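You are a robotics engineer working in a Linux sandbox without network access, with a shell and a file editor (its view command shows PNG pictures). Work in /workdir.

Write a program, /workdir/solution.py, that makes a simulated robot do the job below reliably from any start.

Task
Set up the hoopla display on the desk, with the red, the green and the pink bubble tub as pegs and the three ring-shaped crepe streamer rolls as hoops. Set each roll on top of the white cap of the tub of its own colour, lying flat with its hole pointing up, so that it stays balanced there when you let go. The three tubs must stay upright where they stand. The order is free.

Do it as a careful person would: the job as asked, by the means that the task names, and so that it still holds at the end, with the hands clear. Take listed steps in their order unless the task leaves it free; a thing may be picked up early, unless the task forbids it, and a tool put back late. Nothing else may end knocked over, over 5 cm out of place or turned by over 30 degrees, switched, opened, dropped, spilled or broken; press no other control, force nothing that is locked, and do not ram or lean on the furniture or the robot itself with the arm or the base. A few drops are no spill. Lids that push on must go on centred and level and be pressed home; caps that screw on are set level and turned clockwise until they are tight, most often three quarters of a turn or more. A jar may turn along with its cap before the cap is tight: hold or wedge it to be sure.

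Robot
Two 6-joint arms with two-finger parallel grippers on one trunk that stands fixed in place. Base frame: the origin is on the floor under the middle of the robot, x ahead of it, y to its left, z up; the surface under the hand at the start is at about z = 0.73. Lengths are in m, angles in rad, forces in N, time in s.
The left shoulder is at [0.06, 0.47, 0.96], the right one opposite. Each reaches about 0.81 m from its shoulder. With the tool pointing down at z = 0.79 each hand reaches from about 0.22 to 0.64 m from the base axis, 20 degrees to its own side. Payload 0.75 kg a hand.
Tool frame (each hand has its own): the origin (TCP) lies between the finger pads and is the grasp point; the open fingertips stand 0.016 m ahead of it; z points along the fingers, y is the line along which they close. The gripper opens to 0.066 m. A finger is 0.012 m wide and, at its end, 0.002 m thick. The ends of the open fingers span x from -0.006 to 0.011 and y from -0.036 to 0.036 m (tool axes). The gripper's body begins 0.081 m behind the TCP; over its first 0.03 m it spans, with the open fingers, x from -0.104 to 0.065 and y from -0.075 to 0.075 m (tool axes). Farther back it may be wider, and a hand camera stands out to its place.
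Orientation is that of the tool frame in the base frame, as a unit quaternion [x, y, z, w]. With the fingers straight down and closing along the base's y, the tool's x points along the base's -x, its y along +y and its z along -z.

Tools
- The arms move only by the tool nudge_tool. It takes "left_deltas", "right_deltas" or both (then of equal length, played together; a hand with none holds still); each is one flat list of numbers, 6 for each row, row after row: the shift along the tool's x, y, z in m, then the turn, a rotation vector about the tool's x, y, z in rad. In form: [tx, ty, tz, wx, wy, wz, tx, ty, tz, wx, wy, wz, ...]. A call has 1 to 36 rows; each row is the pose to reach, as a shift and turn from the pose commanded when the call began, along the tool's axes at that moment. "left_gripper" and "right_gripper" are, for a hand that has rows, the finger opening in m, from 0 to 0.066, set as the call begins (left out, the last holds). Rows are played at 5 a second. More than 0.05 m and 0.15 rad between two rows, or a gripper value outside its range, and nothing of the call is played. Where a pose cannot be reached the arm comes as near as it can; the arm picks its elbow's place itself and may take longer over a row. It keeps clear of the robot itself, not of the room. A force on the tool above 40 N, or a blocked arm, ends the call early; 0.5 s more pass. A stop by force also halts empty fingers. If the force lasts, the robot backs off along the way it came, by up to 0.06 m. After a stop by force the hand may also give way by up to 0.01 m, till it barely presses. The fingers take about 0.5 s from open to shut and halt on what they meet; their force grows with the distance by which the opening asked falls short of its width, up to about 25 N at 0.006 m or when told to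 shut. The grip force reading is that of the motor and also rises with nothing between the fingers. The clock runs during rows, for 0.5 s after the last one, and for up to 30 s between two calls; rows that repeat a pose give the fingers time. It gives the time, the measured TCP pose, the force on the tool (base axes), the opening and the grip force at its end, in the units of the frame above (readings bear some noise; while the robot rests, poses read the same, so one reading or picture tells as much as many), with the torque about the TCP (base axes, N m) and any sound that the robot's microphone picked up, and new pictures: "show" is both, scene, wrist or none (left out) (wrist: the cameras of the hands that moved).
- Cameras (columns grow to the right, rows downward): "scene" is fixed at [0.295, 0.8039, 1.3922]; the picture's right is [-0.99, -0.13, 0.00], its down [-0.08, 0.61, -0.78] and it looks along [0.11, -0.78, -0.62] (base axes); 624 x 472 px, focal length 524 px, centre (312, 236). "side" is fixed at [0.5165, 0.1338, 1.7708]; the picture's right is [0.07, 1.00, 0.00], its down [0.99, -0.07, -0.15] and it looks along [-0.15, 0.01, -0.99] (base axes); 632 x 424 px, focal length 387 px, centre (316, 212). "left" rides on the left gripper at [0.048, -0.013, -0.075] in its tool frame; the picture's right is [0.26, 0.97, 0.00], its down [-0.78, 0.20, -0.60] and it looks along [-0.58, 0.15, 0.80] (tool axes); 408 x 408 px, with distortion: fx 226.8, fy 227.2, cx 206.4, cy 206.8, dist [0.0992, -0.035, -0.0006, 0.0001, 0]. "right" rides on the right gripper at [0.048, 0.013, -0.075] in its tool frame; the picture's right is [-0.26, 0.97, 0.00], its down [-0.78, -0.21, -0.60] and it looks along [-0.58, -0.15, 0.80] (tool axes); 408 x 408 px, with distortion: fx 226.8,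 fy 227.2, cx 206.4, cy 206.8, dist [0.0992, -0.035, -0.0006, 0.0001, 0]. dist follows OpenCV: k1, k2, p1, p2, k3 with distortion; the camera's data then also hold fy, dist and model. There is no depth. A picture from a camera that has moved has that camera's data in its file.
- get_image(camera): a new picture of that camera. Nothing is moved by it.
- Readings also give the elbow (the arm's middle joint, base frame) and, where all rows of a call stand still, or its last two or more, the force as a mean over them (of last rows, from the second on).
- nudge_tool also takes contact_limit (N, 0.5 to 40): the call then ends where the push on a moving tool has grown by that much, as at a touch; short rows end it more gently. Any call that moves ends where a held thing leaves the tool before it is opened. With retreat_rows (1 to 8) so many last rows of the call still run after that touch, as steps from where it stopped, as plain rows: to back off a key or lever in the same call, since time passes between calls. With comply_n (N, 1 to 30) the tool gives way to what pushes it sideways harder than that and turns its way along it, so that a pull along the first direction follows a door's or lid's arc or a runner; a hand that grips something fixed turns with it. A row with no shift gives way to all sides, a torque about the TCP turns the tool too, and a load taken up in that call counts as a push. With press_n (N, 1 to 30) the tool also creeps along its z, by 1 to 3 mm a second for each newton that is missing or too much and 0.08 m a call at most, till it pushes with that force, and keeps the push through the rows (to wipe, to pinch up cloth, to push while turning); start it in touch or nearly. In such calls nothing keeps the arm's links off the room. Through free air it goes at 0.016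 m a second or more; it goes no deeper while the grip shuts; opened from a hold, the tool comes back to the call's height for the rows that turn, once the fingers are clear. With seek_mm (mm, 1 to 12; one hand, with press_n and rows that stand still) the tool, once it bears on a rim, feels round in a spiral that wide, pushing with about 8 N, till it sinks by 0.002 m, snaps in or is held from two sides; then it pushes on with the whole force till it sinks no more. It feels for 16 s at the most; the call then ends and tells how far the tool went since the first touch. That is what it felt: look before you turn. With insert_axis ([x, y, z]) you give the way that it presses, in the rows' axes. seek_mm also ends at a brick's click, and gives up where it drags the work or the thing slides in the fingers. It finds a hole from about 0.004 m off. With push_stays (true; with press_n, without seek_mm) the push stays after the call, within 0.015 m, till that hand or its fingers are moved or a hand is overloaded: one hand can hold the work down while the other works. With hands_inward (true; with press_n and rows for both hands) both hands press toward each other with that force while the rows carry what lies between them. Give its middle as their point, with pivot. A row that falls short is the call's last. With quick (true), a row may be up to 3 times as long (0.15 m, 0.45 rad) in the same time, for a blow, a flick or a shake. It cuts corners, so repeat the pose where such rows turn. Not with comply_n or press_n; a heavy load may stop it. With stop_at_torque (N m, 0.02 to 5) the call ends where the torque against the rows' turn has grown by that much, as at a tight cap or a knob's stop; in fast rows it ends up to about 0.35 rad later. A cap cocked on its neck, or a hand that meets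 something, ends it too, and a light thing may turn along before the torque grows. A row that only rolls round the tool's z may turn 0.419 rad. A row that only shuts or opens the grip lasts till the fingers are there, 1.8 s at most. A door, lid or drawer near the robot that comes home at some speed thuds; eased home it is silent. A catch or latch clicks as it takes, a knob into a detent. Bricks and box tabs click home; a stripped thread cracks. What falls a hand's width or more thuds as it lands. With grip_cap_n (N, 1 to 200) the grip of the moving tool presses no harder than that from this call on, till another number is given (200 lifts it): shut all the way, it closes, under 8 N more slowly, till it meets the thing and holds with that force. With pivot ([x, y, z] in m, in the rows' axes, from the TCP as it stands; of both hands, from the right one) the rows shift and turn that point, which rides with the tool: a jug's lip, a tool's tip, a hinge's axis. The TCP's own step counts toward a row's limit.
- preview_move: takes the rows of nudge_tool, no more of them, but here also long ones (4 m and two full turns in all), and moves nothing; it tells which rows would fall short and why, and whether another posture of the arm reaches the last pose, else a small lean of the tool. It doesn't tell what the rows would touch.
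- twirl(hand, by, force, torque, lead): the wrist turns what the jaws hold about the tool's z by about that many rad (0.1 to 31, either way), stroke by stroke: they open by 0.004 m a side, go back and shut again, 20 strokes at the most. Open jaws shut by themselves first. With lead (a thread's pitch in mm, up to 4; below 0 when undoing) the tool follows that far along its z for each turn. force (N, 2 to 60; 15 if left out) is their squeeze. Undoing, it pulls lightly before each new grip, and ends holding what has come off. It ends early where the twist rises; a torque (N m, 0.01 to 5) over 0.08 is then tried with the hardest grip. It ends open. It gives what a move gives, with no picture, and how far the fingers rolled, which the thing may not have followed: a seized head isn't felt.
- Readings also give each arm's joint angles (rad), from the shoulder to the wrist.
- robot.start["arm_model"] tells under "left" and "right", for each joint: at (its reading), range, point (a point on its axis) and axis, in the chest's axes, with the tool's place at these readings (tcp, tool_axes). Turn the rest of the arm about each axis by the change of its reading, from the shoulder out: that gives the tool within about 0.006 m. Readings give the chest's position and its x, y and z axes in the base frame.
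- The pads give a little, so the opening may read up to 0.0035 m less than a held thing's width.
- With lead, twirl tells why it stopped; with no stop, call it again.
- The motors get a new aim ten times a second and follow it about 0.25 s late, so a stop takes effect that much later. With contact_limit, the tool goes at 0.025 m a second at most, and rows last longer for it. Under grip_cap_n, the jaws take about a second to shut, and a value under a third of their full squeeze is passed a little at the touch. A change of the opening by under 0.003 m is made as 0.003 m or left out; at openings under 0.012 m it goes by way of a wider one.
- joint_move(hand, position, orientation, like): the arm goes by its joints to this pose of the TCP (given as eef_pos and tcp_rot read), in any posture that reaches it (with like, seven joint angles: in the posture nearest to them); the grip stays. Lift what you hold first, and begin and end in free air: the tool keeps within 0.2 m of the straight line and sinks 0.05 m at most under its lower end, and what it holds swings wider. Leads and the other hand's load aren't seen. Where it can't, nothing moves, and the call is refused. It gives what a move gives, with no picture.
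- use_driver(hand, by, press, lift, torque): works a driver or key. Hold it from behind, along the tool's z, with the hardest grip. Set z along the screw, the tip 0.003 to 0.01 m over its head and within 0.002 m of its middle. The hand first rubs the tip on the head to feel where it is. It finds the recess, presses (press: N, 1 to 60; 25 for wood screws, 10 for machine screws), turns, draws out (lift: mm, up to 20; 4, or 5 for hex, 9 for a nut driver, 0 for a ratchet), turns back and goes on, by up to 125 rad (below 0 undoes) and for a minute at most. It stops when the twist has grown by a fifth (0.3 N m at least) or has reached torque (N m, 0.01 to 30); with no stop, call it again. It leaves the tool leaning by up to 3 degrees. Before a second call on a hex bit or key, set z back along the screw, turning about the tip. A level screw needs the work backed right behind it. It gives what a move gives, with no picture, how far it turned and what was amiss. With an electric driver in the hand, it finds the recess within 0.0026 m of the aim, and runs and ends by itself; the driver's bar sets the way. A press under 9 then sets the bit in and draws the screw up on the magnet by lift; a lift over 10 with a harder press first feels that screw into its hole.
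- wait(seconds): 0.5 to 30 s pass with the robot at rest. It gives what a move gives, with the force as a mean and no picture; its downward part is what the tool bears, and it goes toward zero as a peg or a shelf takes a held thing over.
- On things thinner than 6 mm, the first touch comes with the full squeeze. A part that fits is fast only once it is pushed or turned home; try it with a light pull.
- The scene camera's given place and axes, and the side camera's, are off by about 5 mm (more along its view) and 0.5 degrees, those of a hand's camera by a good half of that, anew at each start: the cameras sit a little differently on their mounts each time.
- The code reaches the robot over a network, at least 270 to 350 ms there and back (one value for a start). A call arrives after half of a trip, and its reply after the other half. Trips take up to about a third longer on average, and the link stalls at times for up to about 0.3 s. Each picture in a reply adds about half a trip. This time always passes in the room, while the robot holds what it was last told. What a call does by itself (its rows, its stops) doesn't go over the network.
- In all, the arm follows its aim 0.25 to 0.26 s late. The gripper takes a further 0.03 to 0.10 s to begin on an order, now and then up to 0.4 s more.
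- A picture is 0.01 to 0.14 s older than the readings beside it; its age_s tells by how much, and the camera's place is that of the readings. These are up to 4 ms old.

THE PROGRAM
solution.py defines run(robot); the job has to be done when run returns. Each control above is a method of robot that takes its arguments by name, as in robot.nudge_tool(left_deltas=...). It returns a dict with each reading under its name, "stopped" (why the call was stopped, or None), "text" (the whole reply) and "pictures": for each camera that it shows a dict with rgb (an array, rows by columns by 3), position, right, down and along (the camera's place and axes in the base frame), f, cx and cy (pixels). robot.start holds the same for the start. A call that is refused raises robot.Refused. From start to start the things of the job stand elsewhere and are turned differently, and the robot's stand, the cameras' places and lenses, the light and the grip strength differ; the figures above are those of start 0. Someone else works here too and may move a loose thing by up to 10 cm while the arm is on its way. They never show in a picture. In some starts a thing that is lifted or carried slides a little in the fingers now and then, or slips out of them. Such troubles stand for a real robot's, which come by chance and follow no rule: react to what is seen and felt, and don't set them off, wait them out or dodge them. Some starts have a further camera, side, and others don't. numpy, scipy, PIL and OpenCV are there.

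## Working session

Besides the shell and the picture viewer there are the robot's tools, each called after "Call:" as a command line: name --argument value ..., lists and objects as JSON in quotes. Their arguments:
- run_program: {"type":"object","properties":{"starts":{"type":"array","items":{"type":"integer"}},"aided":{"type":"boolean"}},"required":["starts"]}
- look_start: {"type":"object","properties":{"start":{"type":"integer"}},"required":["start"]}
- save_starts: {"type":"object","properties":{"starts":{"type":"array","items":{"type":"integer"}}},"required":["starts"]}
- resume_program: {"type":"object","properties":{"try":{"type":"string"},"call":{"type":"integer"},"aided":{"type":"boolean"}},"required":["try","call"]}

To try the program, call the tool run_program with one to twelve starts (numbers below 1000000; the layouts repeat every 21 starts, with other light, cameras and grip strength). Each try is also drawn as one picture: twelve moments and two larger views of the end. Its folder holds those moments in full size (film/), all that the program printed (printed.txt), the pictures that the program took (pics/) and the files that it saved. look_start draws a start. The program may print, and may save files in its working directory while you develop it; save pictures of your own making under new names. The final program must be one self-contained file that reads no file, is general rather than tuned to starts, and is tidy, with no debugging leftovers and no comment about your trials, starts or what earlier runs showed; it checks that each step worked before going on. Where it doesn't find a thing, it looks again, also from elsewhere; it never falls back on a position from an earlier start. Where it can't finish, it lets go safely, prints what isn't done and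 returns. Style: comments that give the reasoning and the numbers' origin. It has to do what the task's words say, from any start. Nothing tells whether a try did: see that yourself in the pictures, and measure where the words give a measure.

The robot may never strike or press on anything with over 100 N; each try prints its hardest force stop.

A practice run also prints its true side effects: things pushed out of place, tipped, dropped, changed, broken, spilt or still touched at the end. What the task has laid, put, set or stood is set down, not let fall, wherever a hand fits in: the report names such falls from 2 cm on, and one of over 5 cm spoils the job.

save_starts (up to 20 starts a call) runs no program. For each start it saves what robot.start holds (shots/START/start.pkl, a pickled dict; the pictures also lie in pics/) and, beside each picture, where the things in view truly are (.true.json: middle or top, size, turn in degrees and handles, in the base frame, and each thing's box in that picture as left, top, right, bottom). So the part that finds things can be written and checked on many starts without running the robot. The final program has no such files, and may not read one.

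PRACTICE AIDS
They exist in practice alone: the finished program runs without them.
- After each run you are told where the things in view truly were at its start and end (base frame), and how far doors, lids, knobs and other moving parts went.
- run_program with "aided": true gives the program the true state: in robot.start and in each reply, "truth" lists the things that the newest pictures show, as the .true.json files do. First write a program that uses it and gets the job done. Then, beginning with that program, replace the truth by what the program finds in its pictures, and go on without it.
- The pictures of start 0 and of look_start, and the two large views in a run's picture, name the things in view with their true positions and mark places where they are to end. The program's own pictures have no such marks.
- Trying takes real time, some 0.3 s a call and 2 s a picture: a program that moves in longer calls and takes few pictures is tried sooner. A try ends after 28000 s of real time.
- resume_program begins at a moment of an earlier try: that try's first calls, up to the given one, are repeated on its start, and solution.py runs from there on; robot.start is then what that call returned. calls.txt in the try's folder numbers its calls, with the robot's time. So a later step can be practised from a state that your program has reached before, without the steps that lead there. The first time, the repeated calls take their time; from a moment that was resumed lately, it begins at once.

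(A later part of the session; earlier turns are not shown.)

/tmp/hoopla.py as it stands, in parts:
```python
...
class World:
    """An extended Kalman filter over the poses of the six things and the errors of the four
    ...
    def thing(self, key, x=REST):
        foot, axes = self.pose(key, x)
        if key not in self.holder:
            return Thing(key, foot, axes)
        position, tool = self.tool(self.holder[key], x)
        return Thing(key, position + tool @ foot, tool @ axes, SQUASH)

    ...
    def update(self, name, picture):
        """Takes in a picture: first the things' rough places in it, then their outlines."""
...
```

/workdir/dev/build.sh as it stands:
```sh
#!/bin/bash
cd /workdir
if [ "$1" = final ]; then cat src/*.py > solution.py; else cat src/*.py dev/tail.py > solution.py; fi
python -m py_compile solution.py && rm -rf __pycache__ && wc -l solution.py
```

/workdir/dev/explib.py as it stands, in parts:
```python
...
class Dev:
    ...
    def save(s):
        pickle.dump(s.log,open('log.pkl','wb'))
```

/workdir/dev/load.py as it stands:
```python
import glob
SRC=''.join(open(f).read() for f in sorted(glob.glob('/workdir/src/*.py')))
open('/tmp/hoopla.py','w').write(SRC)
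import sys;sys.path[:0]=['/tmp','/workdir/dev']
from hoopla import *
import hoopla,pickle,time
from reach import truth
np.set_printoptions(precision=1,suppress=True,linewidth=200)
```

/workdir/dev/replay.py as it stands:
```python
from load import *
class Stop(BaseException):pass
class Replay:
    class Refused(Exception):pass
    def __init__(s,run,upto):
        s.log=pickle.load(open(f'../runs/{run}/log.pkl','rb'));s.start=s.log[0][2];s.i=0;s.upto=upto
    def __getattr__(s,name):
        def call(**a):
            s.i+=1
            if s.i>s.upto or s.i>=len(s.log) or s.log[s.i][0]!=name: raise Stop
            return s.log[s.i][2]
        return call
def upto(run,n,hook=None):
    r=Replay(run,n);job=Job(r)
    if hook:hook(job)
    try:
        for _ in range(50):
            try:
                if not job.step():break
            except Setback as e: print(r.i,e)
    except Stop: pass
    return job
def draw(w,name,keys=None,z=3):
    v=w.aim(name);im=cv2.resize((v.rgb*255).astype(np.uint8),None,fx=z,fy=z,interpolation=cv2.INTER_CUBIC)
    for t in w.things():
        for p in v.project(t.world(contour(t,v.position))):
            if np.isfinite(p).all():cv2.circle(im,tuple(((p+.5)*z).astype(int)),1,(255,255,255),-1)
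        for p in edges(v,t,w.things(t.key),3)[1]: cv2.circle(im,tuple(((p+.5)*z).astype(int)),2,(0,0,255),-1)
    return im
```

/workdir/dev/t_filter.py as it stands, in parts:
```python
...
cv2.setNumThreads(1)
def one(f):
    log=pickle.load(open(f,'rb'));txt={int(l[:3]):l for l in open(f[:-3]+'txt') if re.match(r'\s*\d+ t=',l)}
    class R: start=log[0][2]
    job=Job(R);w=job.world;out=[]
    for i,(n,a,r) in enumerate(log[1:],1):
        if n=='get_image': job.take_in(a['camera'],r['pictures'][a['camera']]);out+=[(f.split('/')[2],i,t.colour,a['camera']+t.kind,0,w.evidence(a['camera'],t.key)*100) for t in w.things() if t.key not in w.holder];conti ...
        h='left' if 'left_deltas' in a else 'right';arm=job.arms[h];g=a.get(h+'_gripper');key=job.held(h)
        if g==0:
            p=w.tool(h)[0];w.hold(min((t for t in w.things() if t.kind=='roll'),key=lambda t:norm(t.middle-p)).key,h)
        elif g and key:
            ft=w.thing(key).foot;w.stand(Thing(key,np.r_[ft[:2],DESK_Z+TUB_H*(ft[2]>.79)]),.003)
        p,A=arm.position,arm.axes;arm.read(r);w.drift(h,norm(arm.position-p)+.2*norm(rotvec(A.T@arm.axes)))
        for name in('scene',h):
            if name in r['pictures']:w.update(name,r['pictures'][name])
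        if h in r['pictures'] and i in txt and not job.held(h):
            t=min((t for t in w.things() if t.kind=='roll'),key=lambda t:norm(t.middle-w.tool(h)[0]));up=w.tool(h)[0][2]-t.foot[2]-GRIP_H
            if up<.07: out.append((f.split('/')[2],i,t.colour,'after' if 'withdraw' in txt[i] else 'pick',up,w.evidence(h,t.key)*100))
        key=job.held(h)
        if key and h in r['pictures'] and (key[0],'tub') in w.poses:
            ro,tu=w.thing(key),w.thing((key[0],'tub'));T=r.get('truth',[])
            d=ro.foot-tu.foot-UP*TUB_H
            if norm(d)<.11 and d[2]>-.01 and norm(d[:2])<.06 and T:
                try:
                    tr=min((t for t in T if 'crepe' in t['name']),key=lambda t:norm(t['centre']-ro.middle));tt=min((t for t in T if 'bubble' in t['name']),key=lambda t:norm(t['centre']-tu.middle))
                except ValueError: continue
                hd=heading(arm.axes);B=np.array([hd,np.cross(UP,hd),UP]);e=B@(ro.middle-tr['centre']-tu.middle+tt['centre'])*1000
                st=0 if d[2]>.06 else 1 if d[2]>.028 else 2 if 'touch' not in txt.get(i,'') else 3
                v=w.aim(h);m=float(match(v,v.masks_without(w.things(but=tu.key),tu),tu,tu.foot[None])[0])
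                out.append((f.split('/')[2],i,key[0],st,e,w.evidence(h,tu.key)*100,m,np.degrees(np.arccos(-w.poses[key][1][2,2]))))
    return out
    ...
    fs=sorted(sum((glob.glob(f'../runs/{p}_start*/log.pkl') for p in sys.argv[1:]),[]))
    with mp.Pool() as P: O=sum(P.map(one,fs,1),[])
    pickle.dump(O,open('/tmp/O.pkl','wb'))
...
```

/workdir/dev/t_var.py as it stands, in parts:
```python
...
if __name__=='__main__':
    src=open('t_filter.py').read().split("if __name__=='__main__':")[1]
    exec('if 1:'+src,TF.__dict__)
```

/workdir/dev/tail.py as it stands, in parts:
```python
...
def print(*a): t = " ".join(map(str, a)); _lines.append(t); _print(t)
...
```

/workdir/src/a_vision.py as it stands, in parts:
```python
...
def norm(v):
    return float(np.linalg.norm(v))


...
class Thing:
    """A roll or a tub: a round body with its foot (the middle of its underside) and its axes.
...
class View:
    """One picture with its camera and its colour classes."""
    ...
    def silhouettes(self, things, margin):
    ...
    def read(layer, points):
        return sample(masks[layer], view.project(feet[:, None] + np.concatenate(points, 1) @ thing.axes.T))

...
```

```bash
cd /workdir/dev; python - <<'E'
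s=open('t_filter.py').read()
s=s.replace("def one(f):",'''last=[0];cur={}
_se=hoopla.search
def se(*a,**k):
    r=_se(*a,**k);last[0]=r[1];return r
hoopla.search=se
_s=World.sight
def sg(w,name,key):
    t=w.thing(key);r=_s(w,name,key);t2=w.thing(key)
    if norm(t2.foot-t.foot)>1e-6:
        e=min([norm(np.array(u['centre'])-t2.middle) for u in cur.get('T',[]) if ('tub' in u['name'])==(key[1]=='tub')],default=np.nan)
        print('MOVED',cur['f'],cur['i'],name,key,(t2.foot-t.foot)[:2]*1000,f'score {last[0]:.2f} err {e*1000:.0f}',flush=True)
    return r
World.sight=sg
def one(f):
    cur.update(f=f.split('/')[2],i=0,T=[])''')
s=s.replace("        if n=='get_image':","        cur.update(i=i,T=r.get('truth',[]))\n        if n=='get_image':")
s=s.replace("    with mp.Pool()","    fs=[f for f in fs if '013_start121383' not in f]\n    with mp.Pool()")
open('t_filter.py','w').write(s)
E
time OMP_NUM_THREADS=1 python t_filter.py 007 008 009 010 011 013 | cut -c1-200
```

```text
MOVED 007_start16 7 left ('red', 'roll') [-61.5 -39. ] score 0.96 err 3
MOVED 008_start12 7 right ('pink', 'roll') [-4.5 48. ] score 0.81 err 2
MOVED 008_start13 7 right ('green', 'roll') [67.5 28.5] score 0.83 err 2
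MOVED 008_start14 25 scene ('green', 'roll') [-36.  -91.5] score 1.00 err 7
MOVED 008_start15 22 left ('pink', 'roll') [-12.  57.] score 0.60 err 12
MOVED 008_start7 10 scene ('red', 'roll') [-81.   13.5] score 1.00 err 4
MOVED 009_start18 25 left ('green', 'roll') [-66.  -28.5] score 0.58 err 13
MOVED 009_start20 7 left ('red', 'roll') [22.5 54. ] score 0.99 err 4
MOVED 009_start22 7 left ('green', 'roll') [-63.  -64.5] score 0.58 err 10
MOVED 009_start7007 25 scene ('green', 'roll') [-45. -84.] score 1.00 err 3
MOVED 010_start166309 24 right ('green', 'roll') [37.5 27. ] score 0.87 err 8
MOVED 010_start226368 7 left ('red', 'roll') [-24. -84.] score 0.81 err 10
MOVED 010_start651320 7 right ('pink', 'roll') [ -3. -60.] score 1.00 err 6
MOVED 010_start739959 42 left ('red', 'roll') [27.  40.5] score 0.83 err 3
MOVED 010_start867762 24 left ('green', 'roll') [-43.5  16.5] score 0.75 err 11
MOVED 010_start903658 24 right ('green', 'roll') [-34.5  42. ] score 1.00 err 9
MOVED 011_start150839 24 right ('green', 'roll') [52.5 42. ] score 1.00 err 7
MOVED 011_start308763 23 left ('green', 'roll') [-60. -21.] score 0.82 err 8
MOVED 011_start353659 7 right ('red', 'roll') [55.5 67.5] score 1.00 err 8
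MOVED 011_start395149 24 right ('green', 'roll') [  3.  -58.5] score 0.96 err 5
MOVED 011_start522176 7 right ('pink', 'roll') [-15.   61.5] score 0.84 err 4
MOVED 013_start210853 17 right ('green', 'roll') [ 30. -87.] score 1.00 err 11
MOVED 013_start370551 6 right ('green', 'roll') [  0.  -55.5] score 1.00 err 4
MOVED 013_start678032 23 scene ('green', 'roll') [-16.5 -24. ] score 1.00 err 20
MOVED 013_start678032 25 scene ('green', 'roll') [-22.5 -36. ] score 1.00 err 5
pick red 212 0 [  8.6  99.5 100.  100. ] [('007_start11', 57), ('008_start7', 7)]
pick green 224 0 [  0. 100. 100. 100.] [('008_start14', 22), ('009_start7007', 22)]
pick pink 220 0 [ 87.4  89.4  99.9 100. ] []
after red 61 0 [ 99.8  99.9 100.  100. ] []
after green 65 0 [100. 100. 100. 100.] []
after pink 66 0 [ 85.   94.7 100.  100. ] []
sceneroll red 127 0 [ 95.9  99.1  99.9 100. ] []
sceneroll green 138 0 [ 98.3  99.2 100.  100. ] []
sceneroll pink 138 1 [ 90.3  98.3  99.9 100. ] [('010_start739959', 62)]
scenetub red 138 6 [48.8 50.7 64.  83.7] []
scenetub green 138 12 [26.1 32.4 67.3 92.3] [('011_start28559', 3), ('011_start28559', 7)]
scenetub pink 138 10 [37.3 39.9 63.6 89.1] [('011_start758851', 60), ('013_start210853', 3), ('013_start210853', 6)]
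sideroll red 112 0 [ 88.5  91.7  98.1 100. ] []
sideroll green 123 0 [ 98.5  99.5 100.  100. ] []
sideroll pink 123 0 [ 90.7  97.9  99.8 100. ] []
red   0 59 mean [ 0.1 -0.1  0.2] std [1.5 2.2 1.2] max [ 6.  10.1  3.3] seen 15 [45.7 56.7 73.7] match [-12.  18.  34.]
red   1 59 mean [0.2 0.1 0.3] std [0.9 1.  0.9] max [3.4 4.9 3. ] seen 6 [44.9 56.7 82.4] match [ 1. 18. 31.]
red   2 67 mean [0.2 0.2 0.2] std [0.9 0.8 0.8] max [3.2 4.  1.7] seen 17 [43.1 61.8 82.4] match [-3. 12. 25.]
red   3 59 mean [0.3 0.3 0.7] std [1.  1.1 0.9] max [3.3 3.3 3.9] seen 29 [47.5 63.6 85.5] match [-2.  6. 19.]
green 0 59 mean [-0.   0.2 -0.3] std [1.1 1.1 0.8] max [5.  5.7 3.5] seen 18 [22.6 69.3 94.7] match [ 0. 21. 37.]
green 1 59 mean [-0.   0.1 -0.2] std [0.9 0.7 0.8] max [5.3 3.9 2.6] seen 9 [34.7 66.4 93.4] match [-14.  10.  34.]
green 2 60 mean [-0.   0.1 -0.2] std [0.8 0.6 0.8] max [4.6 2.9 3. ] seen 8 [50.1 86.2 95.9] match [ 2. 16. 31.]
green 3 59 mean [-0.   0.2  0.4] std [0.9 0.7 0.9] max [4.6 2.4 3.1] seen 14 [59.  84.8 98.5] match [ 4. 19. 26.]
pink  0 59 mean [-0.1 -0.1 -0.3] std [1.  0.9 1. ] max [2.2 3.4 3.4] seen 11 [31.8 60.6 92.6] match [19. 26. 38.]
pink  1 59 mean [-0.2 -0.  -0.3] std [0.7 0.5 1. ] max [1.8 1.6 3.1] seen 9 [53.4 75.  97. ] match [ 6. 25. 34.]
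pink  2 62 mean [-0.2  0.1 -0.4] std [0.7 0.5 1. ] max [2.  1.2 3.5] seen 15 [49.7 83.9 98.3] match [ 9. 18. 32.]
pink  3 59 mean [-0.2 -0.   0.3] std [0.8 0.7 1. ] max [2.2 1.4 3. ] seen 29 [45.9 74.6 96.9] match [ 6. 15. 24.]
rms [0.83, 0.7, 0.91]
('013_start210853', 46, 'green', 2, array([ 4.6,  2.9, -0.1]), nan, 0.015625, np.float64(20.819389911387976))
('013_start210853', 49, 'green', 3, array([ 4.6,  1.8, -0. ]), nan, 0.0416666679084301, np.float64(20.76246947267522))
real	3m36.214s
user	6m57.417s
sys	0m2.214s
```

```bash
cd /workdir/dev; cat > v7.py <<'E'
"""overlay in a filter-only replay: RUN calls"""
from t_filter import *
from replay import draw
from PIL import Image
import t_filter
out=[];_u=World.update
want=[a.split(':') for a in sys.argv[1:]]
for run,calls in want:
    calls=list(map(int,calls.split(',')))
    def u(w,name,pic):
        _u(w,name,pic)
        if name in HANDS and cur['i'] in calls:
            out.append(cv2.resize(draw(w,name)[:600,310:910],(400,400),interpolation=cv2.INTER_AREA))
            if cur['i']==calls[-1]: raise StopIteration
    World.update=u
    try: one(f'../runs/{run}/log.pkl')
    except StopIteration: pass
Image.fromarray(np.vstack([np.hstack(out[i:i+3]) for i in range(0,len(out),3)])).save('../m.png')
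E
OMP_NUM_THREADS=1 python v7.py 013_start210853:27,28,29 013_start922714:13,14,15 013_start210853:44,45,46 >/dev/null; python - <<'E'
import pickle,numpy as np
np.set_printoptions(precision=1,suppress=True)
for x in pickle.load(open('/tmp/O.pkl','rb')):
    if len(x)>6 and x[3]==2 and np.linalg.norm(x[4][:2])>2.3:print(x[:5],round(x[7]))
E
```

```text
('009_start17', 14, 'red', 2, array([3.2, 1.1, 0.5])) 34
('013_start210853', 29, 'red', 2, array([ 3. , -1.5, -0.3])) 31
('013_start210853', 46, 'green', 2, array([ 4.6,  2.9, -0.1])) 21
('013_start922714', 15, 'red', 2, array([-0.8,  4. ,  0.8])) 21
```

View /workdir/m.png

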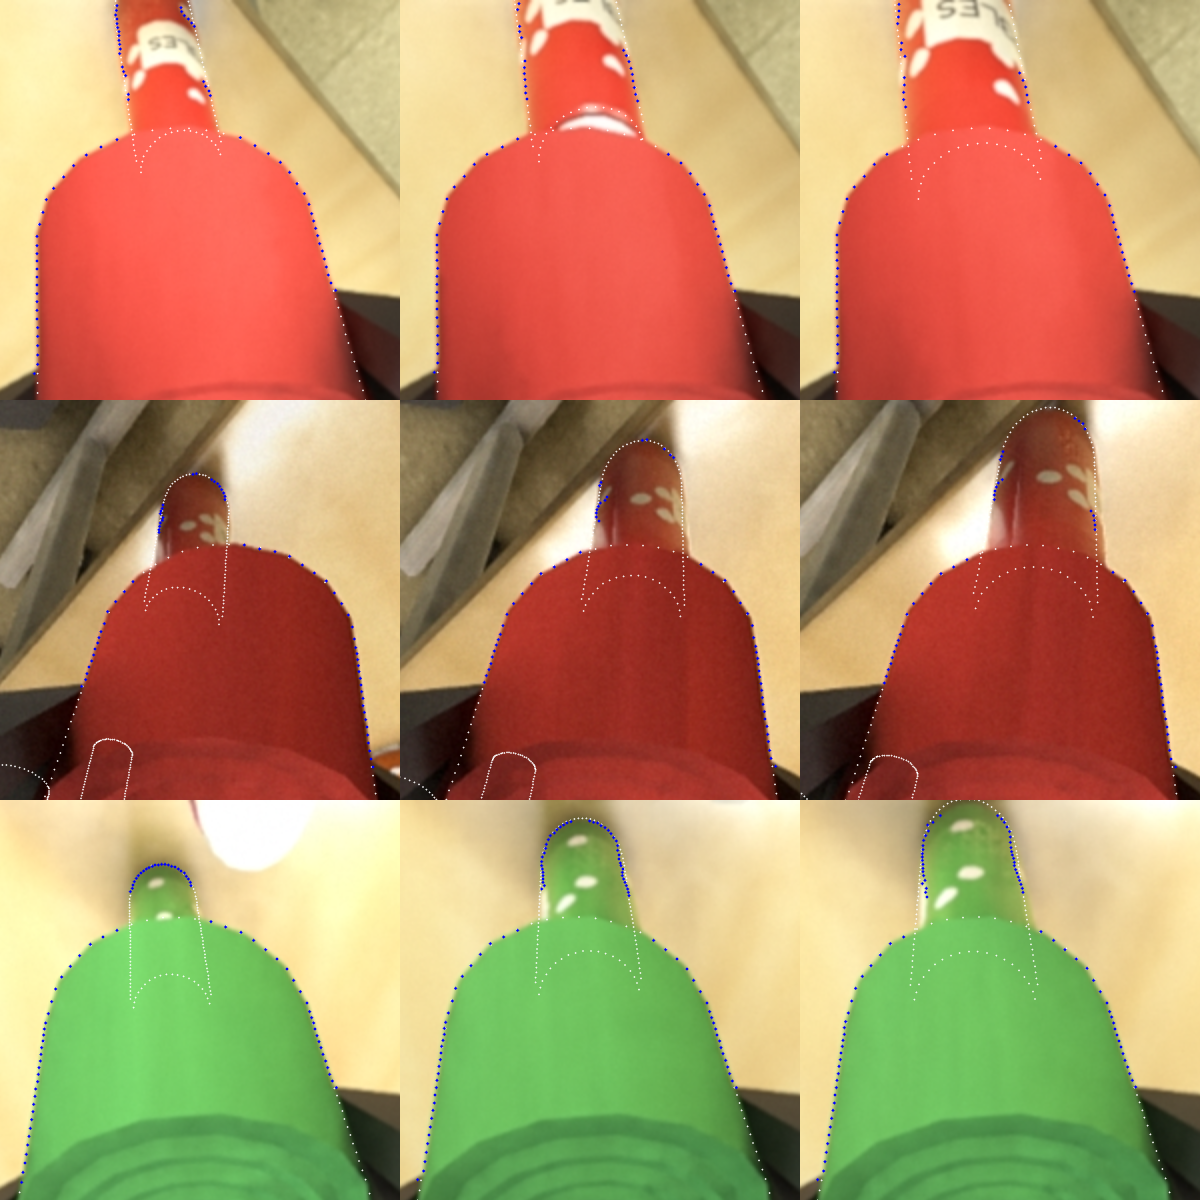

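```bash
cd /workdir/dev; (OMP_NUM_THREADS=1 python mock.py - 3 16 | tail -4 & OMP_NUM_THREADS=1 python mock.py slip 5 9 | tail -6; wait) | cut -c1-220; ./build.sh
```

```text
    pink let go -0.1 mm over tub, off 2.0, tilt 0.3; green let go -0.1 mm over tub, off 1.1, tilt 0.2; red let go -0.2 mm over tub, off 2.2, tilt 0.4
All three rolls stand on their tubs.
16 [2.5, 2.0, 1.2] calls 60 pics 58 t 167 gap (11, 'plate') 14
    red let go -0.1 mm over tub, off 2.5, tilt 0.2; green let go -0.1 mm over tub, off 2.0, tilt 0.2; pink let go -0.2 mm over tub, off 1.2, tilt 0.4
5 [1.8, 2.5, 3.1] calls 66 pics 64 t 193 gap (17, "('green', 'tub')") 18
    green let go 154.5 mm over desk, off 0.0, tilt 16.5; green let go -0.1 mm over tub, off 2.5, tilt 0.2; red let go -0.2 mm over tub, off 1.8, tilt 0.3; pink let go -0.2 mm over tub, off 3.1, tilt 0.4
Planning anew: the red roll is not in the fingers.
All three rolls stand on their tubs.
9 [2.5, 2.2, 0.8] calls 70 pics 66 t 181 gap (17, "('green', 'tub')") 20
    red let go 95.9 mm over desk, off 0.0, tilt 0.5; red let go -0.1 mm over tub, off 2.5, tilt 0.3; green let go -0.3 mm over tub, off 2.2, tilt 0.5; pink let go -0.3 mm over tub, off 0.8, tilt 0.5
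1137 solution.py
```

Call:
run_program --starts '[121383,210853,107142,657334,92453,785527,574840,542436]' --aided true

```text
start 121383: the program ran to its end; ended at 183 s after 60 calls; force stops 0; side effects: none; picture: runs/020_start121383/film.png
truly, at the start (base frame, m): crepe streamer roll middle [0.299, 0.155, 0.752], turned -79.0 degrees; bubble tub middle [0.295, -0.002, 0.782], turned 110.0 degrees; crepe streamer roll middle [0.33, -0.087, 0.752], turned -119.0 degrees; bubble tub middle [0.408, -0.086, 0.782], turned 116.0 degrees; crepe streamer roll middle [0.412, -0.293, 0.752], turned -149.0 degrees; bubble tub middle [0.483, -0.177, 0.782], turned -50.0 degrees; ribbon spool middle [0.543, 0.16, 0.743], turned -90.0 degrees
truly, at the end (base frame, m): crepe streamer roll middle [0.294, -0.003, 0.857], turned 27.0 degrees; bubble tub middle [0.295, -0.002, 0.782], turned 110.0 degrees; crepe streamer roll middle [0.407, -0.086, 0.857], turned -124.0 degrees; bubble tub middle [0.408, -0.086, 0.782], turned 116.0 degrees; crepe streamer roll middle [0.483, -0.178, 0.857], turned -140.0 degrees; bubble tub middle [0.483, -0.177, 0.782], turned -49.0 degrees
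truly, parts that move: second chair seat turns from 0 (shut) to 360 (open) degrees: 0 at the start, 0 to 0 on the way, 0 at the end
All three rolls stand on their tubs.

start 210853: the program ran to its end; ended at 164 s after 57 calls; force stops 0; side effects: none; picture: runs/020_start210853/film.png
truly, at the start (base frame, m): crepe streamer roll middle [0.565, -0.045, 0.752], turned 76.0 degrees; bubble tub middle [0.279, -0.158, 0.782], turned -96.0 degrees; crepe streamer roll middle [0.333, -0.334, 0.752], turned -117.0 degrees; bubble tub middle [0.564, -0.276, 0.782], turned 60.0 degrees; crepe streamer roll middle [0.478, -0.349, 0.752], turned 164.0 degrees; bubble tub middle [0.491, -0.265, 0.782], turned 54.0 degrees
truly, at the end (base frame, m): crepe streamer roll middle [0.277, -0.16, 0.857], turned 94.0 degrees; bubble tub middle [0.279, -0.158, 0.782], turned -96.0 degrees; crepe streamer roll middle [0.562, -0.276, 0.857], turned -4.0 degrees; bubble tub middle [0.564, -0.276, 0.782], turned 60.0 degrees; crepe streamer roll middle [0.49, -0.264, 0.857], turned 157.0 degrees; bubble tub middle [0.491, -0.265, 0.782], turned 54.0 degrees
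truly, parts that move: second chair seat turns from 0 (shut) to 360 (open) degrees: 0 at the start, 0 to 0 on the way, 0 at the end
All three rolls stand on their tubs.

start 107142: the program ran to its end; ended at 230 s after 74 calls; force stops 0; side effects: none; picture: runs/020_start107142/film.png
truly, at the start (base frame, m): crepe streamer roll middle [0.398, 0.245, 0.752], turned 22.0 degrees; bubble tub middle [0.328, 0.385, 0.782], turned -93.0 degrees; crepe streamer roll middle [0.401, 0.093, 0.752], turned 45.0 degrees; bubble tub middle [0.701, 0.217, 0.782], turned -141.0 degrees; crepe streamer roll middle [0.49, -0.157, 0.752], turned -45.0 degrees; bubble tub middle [0.544, 0.106, 0.782], turned -176.0 degrees
truly, at the end (base frame, m): crepe streamer roll middle [0.325, 0.387, 0.857], turned 36.0 degrees; bubble tub middle [0.328, 0.385, 0.782], turned -93.0 degrees; crepe streamer roll middle [0.7, 0.217, 0.857], turned 69.0 degrees; bubble tub middle [0.701, 0.217, 0.782], turned -141.0 degrees; crepe streamer roll middle [0.544, 0.105, 0.857], turned -10.0 degrees; bubble tub middle [0.544, 0.106, 0.782], turned -176.0 degrees
truly, parts that move: second chair seat turns from 0 (shut) to 360 (open) degrees: 0 at the start, 0 to 0 on the way, 0 at the end
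All three rolls stand on their tubs.

start 657334: the program ran to its end; ended at 161 s after 57 calls; force stops 0; side effects: none; picture: runs/020_start657334/film.png
truly, at the start (base frame, m): crepe streamer roll middle [0.565, -0.045, 0.752], turned 76.0 degrees; bubble tub middle [0.279, -0.158, 0.782], turned -96.0 degrees; crepe streamer roll middle [0.333, -0.334, 0.752], turned -117.0 degrees; bubble tub middle [0.564, -0.276, 0.782], turned 60.0 degrees; crepe streamer roll middle [0.478, -0.349, 0.752], turned 164.0 degrees; bubble tub middle [0.491, -0.265, 0.782], turned 54.0 degrees
truly, at the end (base frame, m): crepe streamer roll middle [0.278, -0.161, 0.857], turned 90.0 degrees; bubble tub middle [0.279, -0.158, 0.782], turned -96.0 degrees; crepe streamer roll middle [0.563, -0.277, 0.857], turned -3.0 degrees; bubble tub middle [0.564, -0.276, 0.782], turned 60.0 degrees; crepe streamer roll middle [0.488, -0.266, 0.857], turned 160.0 degrees; bubble tub middle [0.491, -0.265, 0.782], turned 54.0 degrees
truly, parts that move: second chair seat turns from 0 (shut) to 360 (open) degrees: 0 at the start, 0 to 0 on the way, 0 at the end
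All three rolls stand on their tubs.

start 92453: the program ran to its end; ended at 226 s after 75 calls; force stops 0; side effects: none; picture: runs/020_start92453/film.png
truly, at the start (base frame, m): crepe streamer roll middle [0.475, 0.11, 0.752], turned -4.0 degrees; bubble tub middle [0.374, 0.058, 0.782], turned -110.0 degrees; crepe streamer roll middle [0.295, -0.012, 0.752], turned -16.0 degrees; bubble tub middle [0.581, 0.075, 0.782], turned 81.0 degrees; crepe streamer roll middle [0.363, -0.122, 0.752], turned -157.0 degrees; bubble tub middle [0.617, -0.179, 0.782], turned 45.0 degrees; ribbon spool middle [0.623, 0.21, 0.743], turned -90.0 degrees
truly, at the end (base frame, m): crepe streamer roll middle [0.374, 0.057, 0.857], turned 16.0 degrees; bubble tub middle [0.374, 0.058, 0.782], turned -110.0 degrees; crepe streamer roll middle [0.582, 0.075, 0.857], turned -43.0 degrees; bubble tub middle [0.581, 0.075, 0.782], turned 81.0 degrees; crepe streamer roll middle [0.615, -0.18, 0.857], turned -179.0 degrees; bubble tub middle [0.617, -0.179, 0.782], turned 45.0 degrees
All three rolls stand on their tubs.

start 785527: the program ran to its end; ended at 164 s after 56 calls; force stops 0; side effects: none; picture: runs/020_start785527/film.png
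truly, at the start (base frame, m): crepe streamer roll middle [0.415, 0.228, 0.752], turned 108.0 degrees; bubble tub middle [0.349, 0.094, 0.782], turned -11.0 degrees; crepe streamer roll middle [0.371, -0.078, 0.752], turned 0.0 degrees; bubble tub middle [0.493, 0.051, 0.782], turned 89.0 degrees; crepe streamer roll middle [0.434, -0.159, 0.752], turned 80.0 degrees; bubble tub middle [0.607, -0.135, 0.782], turned -179.0 degrees; ribbon spool middle [0.554, 0.21, 0.743], turned -90.0 degrees
truly, at the end (base frame, m): crepe streamer roll middle [0.347, 0.093, 0.857], turned 93.0 degrees; bubble tub middle [0.349, 0.094, 0.782], turned -11.0 degrees; crepe streamer roll middle [0.492, 0.049, 0.857], turned 17.0 degrees; bubble tub middle [0.493, 0.051, 0.782], turned 89.0 degrees; crepe streamer roll middle [0.607, -0.135, 0.857], turned 72.0 degrees; bubble tub middle [0.607, -0.135, 0.782], turned -179.0 degrees
All three rolls stand on their tubs.

start 574840: the program ran to its end; ended at 197 s after 64 calls; force stops 0; side effects: none; picture: runs/020_start574840/film.png
truly, at the start (base frame, m): crepe streamer roll middle [0.388, 0.2, 0.752], turned -168.0 degrees; bubble tub middle [0.463, 0.031, 0.782], turned -130.0 degrees; crepe streamer roll middle [0.42, -0.051, 0.752], turned -151.0 degrees; bubble tub middle [0.65, -0.101, 0.782], turned -41.0 degrees; crepe streamer roll middle [0.287, -0.165, 0.752], turned 168.0 degrees; bubble tub middle [0.527, -0.126, 0.782], turned 22.0 degrees; ribbon spool middle [0.627, 0.21, 0.743], turned -90.0 degrees
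truly, at the end (base frame, m): crepe streamer roll middle [0.464, 0.03, 0.857], turned -178.0 degrees; bubble tub middle [0.463, 0.031, 0.782], turned -130.0 degrees; crepe streamer roll middle [0.649, -0.102, 0.857], turned 174.0 degrees; bubble tub middle [0.65, -0.101, 0.782], turned -41.0 degrees; crepe streamer roll middle [0.527, -0.126, 0.857], turned 34.0 degrees; bubble tub middle [0.527, -0.126, 0.782], turned 22.0 degrees
MOVED ('green', 'roll') [-70.5  48.    0. ]
Planning anew: what the hand was making for has been moved.
All three rolls stand on their tubs.

start 542436: the program ran to its end; ended at 232 s after 76 calls; force stops 0; side effects: none; picture: runs/020_start542436/film.png
truly, at the start (base frame, m): crepe streamer roll middle [0.624, 0.119, 0.752], turned -90.0 degrees; bubble tub middle [0.486, -0.11, 0.782], turned 60.0 degrees; crepe streamer roll middle [0.378, -0.052, 0.752], turned 5.0 degrees; bubble tub middle [0.521, -0.05, 0.782], turned 79.0 degrees; crepe streamer roll middle [0.591, -0.435, 0.752], turned 152.0 degrees; bubble tub middle [0.641, -0.17, 0.782], turned 97.0 degrees
truly, at the end (base frame, m): crepe streamer roll middle [0.484, -0.112, 0.857], turned -129.0 degrees; bubble tub middle [0.486, -0.11, 0.782], turned 60.0 degrees; crepe streamer roll middle [0.523, -0.049, 0.857], turned -3.0 degrees; bubble tub middle [0.521, -0.05, 0.782], turned 79.0 degrees; crepe streamer roll middle [0.643, -0.171, 0.857], turned 175.0 degrees; bubble tub middle [0.641, -0.17, 0.782], turned 97.0 degrees
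truly, parts that move: second chair seat turns from 0 (shut) to 360 (open) degrees: 0 at the start, 0 to 0 on the way, 0 at the end
All three rolls stand on their tubs.
```

```bash
cd /workdir/dev; cat > blind.py <<'E'


# ======== development only: fixed cameras blind to one tub and one roll; calls cut short ========
class _Blind:
    def __init__(s, robot):
        s.r, s.Refused = robot, robot.Refused
        T = robot.start['truth']; s.rng = np.random.default_rng(int(robot.start['pictures']['scene']['f']))
        tubs = [t for t in T if 'bubble' in t['name']]; rolls = [t for t in T if 'crepe' in t['name']]
        s.hide = [Thing(('red', 'tub'), [*tubs[s.rng.integers(len(tubs))]['centre'][:2], DESK_Z]),
                  Thing(('red', 'roll'), [*rolls[s.rng.integers(len(rolls))]['centre'][:2], DESK_Z])]
        print('HIDE', [t.foot * 1000 for t in s.hide])
        s.start = s.paint(robot.start)
    def paint(s, r):
        r = dict(r); r['pictures'] = dict(r['pictures'])
        for k in ('scene', 'side'):
            if k in r['pictures']:
                p = r['pictures'][k] = dict(r['pictures'][k]); p['rgb'] = np.array(p['rgb'])
                p['rgb'][View(p).silhouettes(s.hide, 0.012)] = 30
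        return r
    def get_image(s, camera): return s.paint(s.r.get_image(camera=camera))
    def nudge_tool(s, **a):
        k = next(k for k in a if 'deltas' in k); n = len(a[k]) // 6
        if n > 6 and s.rng.random() < 0.1:
            m = int(s.rng.integers(2, n - 1)); a[k] = a[k][:6 * m]
            r = s.paint(s.r.nudge_tool(**a)); r['text'] += '\nhand out of reach'; print('CUT', m, n); return r
        return s.paint(s.r.nudge_tool(**a))
_run2 = run
def run(robot): _run2(_Blind(robot))
E
./build.sh; cat blind.py >> ../solution.py
```

```text
1137 solution.py
```

Call:
run_program --starts '[633087,651338,709405,271851,715016,877369,266733,625121]' --aided true

```text
start 633087: the program ran to its end; ended at 460 s after 167 calls; force stops 0; side effects: none; picture: runs/021_start633087/film.png
truly, at the start (base frame, m): crepe streamer roll middle [0.398, 0.245, 0.752], turned 22.0 degrees; bubble tub middle [0.328, 0.385, 0.782], turned -93.0 degrees; crepe streamer roll middle [0.401, 0.093, 0.752], turned 45.0 degrees; bubble tub middle [0.701, 0.217, 0.782], turned -141.0 degrees; crepe streamer roll middle [0.49, -0.157, 0.752], turned -45.0 degrees; bubble tub middle [0.544, 0.106, 0.782], turned -176.0 degrees; ribbon spool middle [0.67, 0.376, 0.743], turned -90.0 degrees
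truly, at the end (base frame, m): crepe streamer roll middle [0.328, 0.387, 0.857], turned 40.0 degrees; bubble tub middle [0.328, 0.385, 0.782], turned -93.0 degrees; crepe streamer roll middle [0.7, 0.219, 0.857], turned 75.0 degrees; bubble tub middle [0.701, 0.217, 0.782], turned -141.0 degrees; crepe streamer roll middle [0.543, 0.106, 0.857], turned -8.0 degrees; bubble tub middle [0.544, 0.106, 0.782], turned -176.0 degrees
truly, parts that move: second chair seat turns from 0 (shut) to 360 (open) degrees: 0 at the start, 0 to 0 on the way, 0 at the end
HIDE [array([544., 106., 730.]), array([401.,  93., 730.])]
CUT 6 12
Planning anew: a row was out of reach.
CUT 19 21
Planning anew: a row was out of reach.
CUT 19 21
Planning anew: a row was out of reach.
CUT 7 10
Planning anew: a row was out of reach.
CUT 17 21
Planning anew: a row was out of reach.
CUT 18 21
Planning anew: a row was out of reach.
CUT 4 7
Planning anew: a row was out of reach.
CUT 5 10
Planning anew: a row was out of reach.
CUT 2 11
Planning anew: a row was out of reach.
CUT 6 17
Planning anew: a row was out of reach.
CUT 4 7
Planning anew: a row was out of reach.
CUT 3 7
Planning anew: a row was out of reach.
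CUT 6 9
Planning anew: a row was out of reach.
CUT 6 8
Planning anew: a row was out of reach.
All three rolls stand on their tubs.

start 651338: the program ran to its end; ended at 289 s after 106 calls; force stops 0; side effects: none; picture: runs/021_start651338/film.png
truly, at the start (base frame, m): crepe streamer roll middle [0.517, 0.086, 0.752], turned 44.0 degrees; bubble tub middle [0.38, 0.117, 0.782], turned 172.0 degrees; crepe streamer roll middle [0.496, -0.188, 0.752], turned -155.0 degrees; bubble tub middle [0.579, 0.008, 0.782], turned 94.0 degrees; crepe streamer roll middle [0.454, -0.376, 0.752], turned 146.0 degrees; bubble tub middle [0.657, -0.327, 0.782], turned 49.0 degrees; ribbon spool middle [0.67, 0.134, 0.743], turned -90.0 degrees
truly, at the end (base frame, m): crepe streamer roll middle [0.377, 0.119, 0.857], turned 72.0 degrees; bubble tub middle [0.38, 0.117, 0.782], turned 172.0 degrees; crepe streamer roll middle [0.579, 0.005, 0.857], turned -147.0 degrees; bubble tub middle [0.579, 0.008, 0.782], turned 94.0 degrees; crepe streamer roll middle [0.655, -0.328, 0.857], turned 144.0 degrees; bubble tub middle [0.657, -0.327, 0.782], turned 49.0 degrees
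truly, parts that move: second chair seat turns from 0 (shut) to 360 (open) degrees: 0 at the start, 0 to 0 on the way, 0 at the end
HIDE [array([ 657., -327.,  730.]), array([ 496., -188.,  730.])]
MOVED ('pink', 'roll') [88.5 16.5  0. ]
Planning anew: what the hand was making for has been moved.
Planning anew: a row was out of reach.
CUT 6 8
Planning anew: a row was out of reach.
CUT 4 8
Planning anew: a row was out of reach.
Planning anew: a row was out of reach.
CUT 6 10
Planning anew: a row was out of reach.
CUT 8 19
Planning anew: a row was out of reach.
CUT 6 13
Planning anew: a row was out of reach.
CUT 13 17
Planning anew: a row was out of reach.
Planning anew: a row was out of reach.
CUT 15 19
Planning anew: a row was out of reach.
CUT 2 13
Planning anew: a row was out of reach.
All three rolls stand on their tubs.

start 709405: the program ran to its end; ended at 310 s after 120 calls; force stops 0; side effects: none; picture: runs/021_start709405/film.png
truly, at the start (base frame, m): crepe streamer roll middle [0.525, 0.221, 0.752], turned -81.0 degrees; bubble tub middle [0.434, 0.167, 0.782], turned 27.0 degrees; crepe streamer roll middle [0.361, -0.004, 0.752], turned -46.0 degrees; bubble tub middle [0.481, 0.012, 0.782], turned -127.0 degrees; crepe streamer roll middle [0.542, -0.218, 0.752], turned 84.0 degrees; bubble tub middle [0.612, -0.141, 0.782], turned 109.0 degrees
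truly, at the end (base frame, m): crepe streamer roll middle [0.433, 0.168, 0.857], turned -34.0 degrees; bubble tub middle [0.434, 0.167, 0.782], turned 27.0 degrees; crepe streamer roll middle [0.481, 0.011, 0.857], turned -36.0 degrees; bubble tub middle [0.481, 0.012, 0.782], turned -127.0 degrees; crepe streamer roll middle [0.612, -0.14, 0.857], turned 86.0 degrees; bubble tub middle [0.612, -0.141, 0.782], turned 109.0 degrees
truly, parts that move: second chair seat turns from 0 (shut) to 360 (open) degrees: 0 at the start, 0 to 0 on the way, 0 at the end
HIDE [array([ 612., -141.,  730.]), array([ 542., -218.,  730.])]
CUT 7 21
Planning anew: a row was out of reach.
CUT 21 23
Planning anew: a row was out of reach.
CUT 9 23
Planning anew: a row was out of reach.
CUT 4 8
Planning anew: a row was out of reach.
CUT 3 27
Planning anew: a row was out of reach.
All three rolls stand on their tubs.

start 271851: the program ran to its end; ended at 436 s after 160 calls; force stops 0; side effects: none; picture: runs/021_start271851/film.png
truly, at the start (base frame, m): crepe streamer roll middle [0.624, 0.119, 0.752], turned -90.0 degrees; bubble tub middle [0.486, -0.11, 0.782], turned 60.0 degrees; crepe streamer roll middle [0.378, -0.052, 0.752], turned 5.0 degrees; bubble tub middle [0.521, -0.05, 0.782], turned 79.0 degrees; crepe streamer roll middle [0.591, -0.435, 0.752], turned 152.0 degrees; bubble tub middle [0.641, -0.17, 0.782], turned 97.0 degrees
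truly, at the end (base frame, m): crepe streamer roll middle [0.485, -0.113, 0.857], turned -135.0 degrees; bubble tub middle [0.486, -0.11, 0.782], turned 60.0 degrees; crepe streamer roll middle [0.521, -0.047, 0.857], turned 80.0 degrees; bubble tub middle [0.521, -0.05, 0.782], turned 79.0 degrees; crepe streamer roll middle [0.644, -0.167, 0.857], turned 177.0 degrees; bubble tub middle [0.641, -0.17, 0.782], turned 97.0 degrees
truly, parts that move: second chair seat turns from 0 (shut) to 360 (open) degrees: 0 at the start, 0 to 0 on the way, 0 at the end
HIDE [array([ 641., -170.,  730.]), array([624., 119., 730.])]
CUT 9 12
Planning anew: a row was out of reach.
CUT 10 12
Planning anew: a row was out of reach.
MOVED ('green', 'roll') [ 63. -21.   0.]
Planning anew: what the hand was making for has been moved.
CUT 6 23
Planning anew: a row was out of reach.
CUT 3 11
Planning anew: a row was out of reach.
CUT 3 7
Planning anew: a row was out of reach.
CUT 3 8
Planning anew: a row was out of reach.
Planning anew: a row was out of reach.
CUT 2 12
Planning anew: a row was out of reach.
CUT 8 10
Planning anew: a row was out of reach.
All three rolls stand on their tubs.

start 715016: the program ran to its end; ended at 276 s after 97 calls; force stops 0; side effects: none; picture: runs/021_start715016/film.png
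truly, at the start (base frame, m): crepe streamer roll middle [0.522, 0.173, 0.752], turned 15.0 degrees; bubble tub middle [0.335, 0.069, 0.782], turned 52.0 degrees; crepe streamer roll middle [0.381, 0.204, 0.752], turned 99.0 degrees; bubble tub middle [0.642, 0.152, 0.782], turned -136.0 degrees; crepe streamer roll middle [0.323, -0.086, 0.752], turned 179.0 degrees; bubble tub middle [0.577, -0.158, 0.782], turned -106.0 degrees; ribbon spool middle [0.67, 0.3, 0.743], turned -90.0 degrees
truly, at the end (base frame, m): crepe streamer roll middle [0.336, 0.07, 0.857], turned -10.0 degrees; bubble tub middle [0.335, 0.069, 0.782], turned 52.0 degrees; crepe streamer roll middle [0.643, 0.153, 0.857], turned 114.0 degrees; bubble tub middle [0.642, 0.152, 0.782], turned -136.0 degrees; crepe streamer roll middle [0.578, -0.159, 0.857], turned 131.0 degrees; bubble tub middle [0.577, -0.158, 0.782], turned -106.0 degrees
truly, parts that move: second chair seat turns from 0 (shut) to 360 (open) degrees: 0 at the start, 0 to 0 on the way, 0 at the end
HIDE [array([335.,  69., 730.]), array([522., 173., 730.])]
CUT 10 16
Planning anew: a row was out of reach.
CUT 2 7
Planning anew: a row was out of reach.
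CUT 2 7
Planning anew: a row was out of reach.
CUT 3 7
Planning anew: a row was out of reach.
CUT 3 7
Planning anew: a row was out of reach.
MOVED ('red', 'roll') [45.  34.5  0. ]
Planning anew: what the hand was making for has been moved.
CUT 5 7
Planning anew: a row was out of reach.
All three rolls stand on their tubs.

start 877369: the program ran to its end; ended at 514 s after 214 calls; force stops 0; side effects: none; picture: runs/021_start877369/film.png
truly, at the start (base frame, m): crepe streamer roll middle [0.478, 0.01, 0.752], turned -124.0 degrees; bubble tub middle [0.384, -0.097, 0.782], turned 28.0 degrees; crepe streamer roll middle [0.491, -0.137, 0.752], turned -1.0 degrees; bubble tub middle [0.596, -0.083, 0.782], turned 149.0 degrees; crepe streamer roll middle [0.427, -0.238, 0.752], turned -34.0 degrees; bubble tub middle [0.601, -0.303, 0.782], turned 173.0 degrees; ribbon spool middle [0.72, 0.093, 0.743], turned -90.0 degrees
truly, at the end (base frame, m): crepe streamer roll middle [0.385, -0.096, 0.857], turned -139.0 degrees; bubble tub middle [0.384, -0.097, 0.782], turned 28.0 degrees; crepe streamer roll middle [0.597, -0.083, 0.857], turned -35.0 degrees; bubble tub middle [0.596, -0.083, 0.782], turned 149.0 degrees; crepe streamer roll middle [0.602, -0.303, 0.857], turned -51.0 degrees; bubble tub middle [0.601, -0.303, 0.782], turned 173.0 degrees
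truly, parts that move: second chair seat turns from 0 (shut) to 360 (open) degrees: 0 at the start, 0 to 0 on the way, 0 at the end
HIDE [array([384., -97., 730.]), array([ 491., -137.,  730.])]
CUT 2 12
Planning anew: a row was out of reach.
CUT 4 10
Planning anew: a row was out of reach.
CUT 19 21
Planning anew: a row was out of reach.
CUT 7 10
Planning anew: a row was out of reach.
CUT 3 10
Planning anew: a row was out of reach.
CUT 2 10
Planning anew: a row was out of reach.
CUT 3 10
Planning anew: a row was out of reach.
CUT 3 7
Planning anew: a row was out of reach.
CUT 2 8
Planning anew: a row was out of reach.
CUT 4 13
Planning anew: a row was out of reach.
CUT 9 14
Planning anew: a row was out of reach.
CUT 7 9
Planning anew: a row was out of reach.
All three rolls stand on their tubs.

start 266733: the program ran to its end; ended at 376 s after 159 calls; force stops 1, the hardest at 40 N; side effects: none; picture: runs/021_start266733/film.png
truly, at the start (base frame, m): crepe streamer roll middle [0.488, 0.082, 0.752], turned 21.0 degrees; bubble tub middle [0.524, -0.102, 0.782], turned 70.0 degrees; crepe streamer roll middle [0.484, -0.197, 0.752], turned -77.0 degrees; bubble tub middle [0.572, -0.196, 0.782], turned -175.0 degrees; crepe streamer roll middle [0.342, -0.251, 0.752], turned -94.0 degrees; bubble tub middle [0.667, -0.303, 0.782], turned 91.0 degrees; ribbon spool middle [0.67, 0.077, 0.743], turned -90.0 degrees
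truly, at the end (base frame, m): crepe streamer roll middle [0.524, -0.102, 0.857], turned 5.0 degrees; bubble tub middle [0.524, -0.102, 0.782], turned 70.0 degrees; crepe streamer roll middle [0.572, -0.197, 0.857], turned -79.0 degrees; bubble tub middle [0.572, -0.196, 0.782], turned -175.0 degrees; crepe streamer roll middle [0.668, -0.303, 0.857], turned -111.0 degrees; bubble tub middle [0.667, -0.303, 0.782], turned 91.0 degrees
truly, parts that move: second chair seat turns from 0 (shut) to 360 (open) degrees: 0 at the start, 0 to 0 on the way, 0 at the end
HIDE [array([ 524., -102.,  730.]), array([ 484., -197.,  730.])]
Planning anew: stopped in row 5 (left hand): the force on the tool passed its limit at 40 N (the readings are from after the stop); the commanded pose is now the measured one.
CUT 2 11
Planning anew: a row was out of reach.
CUT 4 10
Planning anew: a row was out of reach.
CUT 19 21
Planning anew: a row was out of reach.
CUT 8 11
Planning anew: a row was out of reach.
CUT 3 10
Planning anew: a row was out of reach.
CUT 2 10
Planning anew: a row was out of reach.
CUT 6 20
Planning anew: a row was out of reach.
All three rolls stand on their tubs.

start 625121: the program ran to its end; ended at 236 s after 83 calls; force stops 0; side effects: none; picture: runs/021_start625121/film.png
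truly, at the start (base frame, m): crepe streamer roll middle [0.491, 0.158, 0.752], turned 103.0 degrees; bubble tub middle [0.379, 0.253, 0.782], turned 126.0 degrees; crepe streamer roll middle [0.374, 0.063, 0.752], turned -172.0 degrees; bubble tub middle [0.522, -0.019, 0.782], turned 78.0 degrees; crepe streamer roll middle [0.376, -0.061, 0.752], turned -7.0 degrees; bubble tub middle [0.653, -0.131, 0.782], turned 149.0 degrees
truly, at the end (base frame, m): crepe streamer roll middle [0.378, 0.252, 0.857], turned 44.0 degrees; bubble tub middle [0.379, 0.253, 0.782], turned 126.0 degrees; crepe streamer roll middle [0.523, -0.02, 0.857], turned 170.0 degrees; bubble tub middle [0.522, -0.019, 0.782], turned 78.0 degrees; crepe streamer roll middle [0.652, -0.131, 0.857], turned -29.0 degrees; bubble tub middle [0.653, -0.131, 0.782], turned 149.0 degrees
HIDE [array([379., 253., 730.]), array([374.,  63., 730.])]
CUT 2 15
Planning anew: a row was out of reach.
CUT 6 16
Planning anew: a row was out of reach.
CUT 5 7
Planning anew: a row was out of reach.
CUT 6 8
Planning anew: a row was out of reach.
CUT 6 24
Planning anew: a row was out of reach.
CUT 3 15
Planning anew: a row was out of reach.
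All three rolls stand on their tubs.
```

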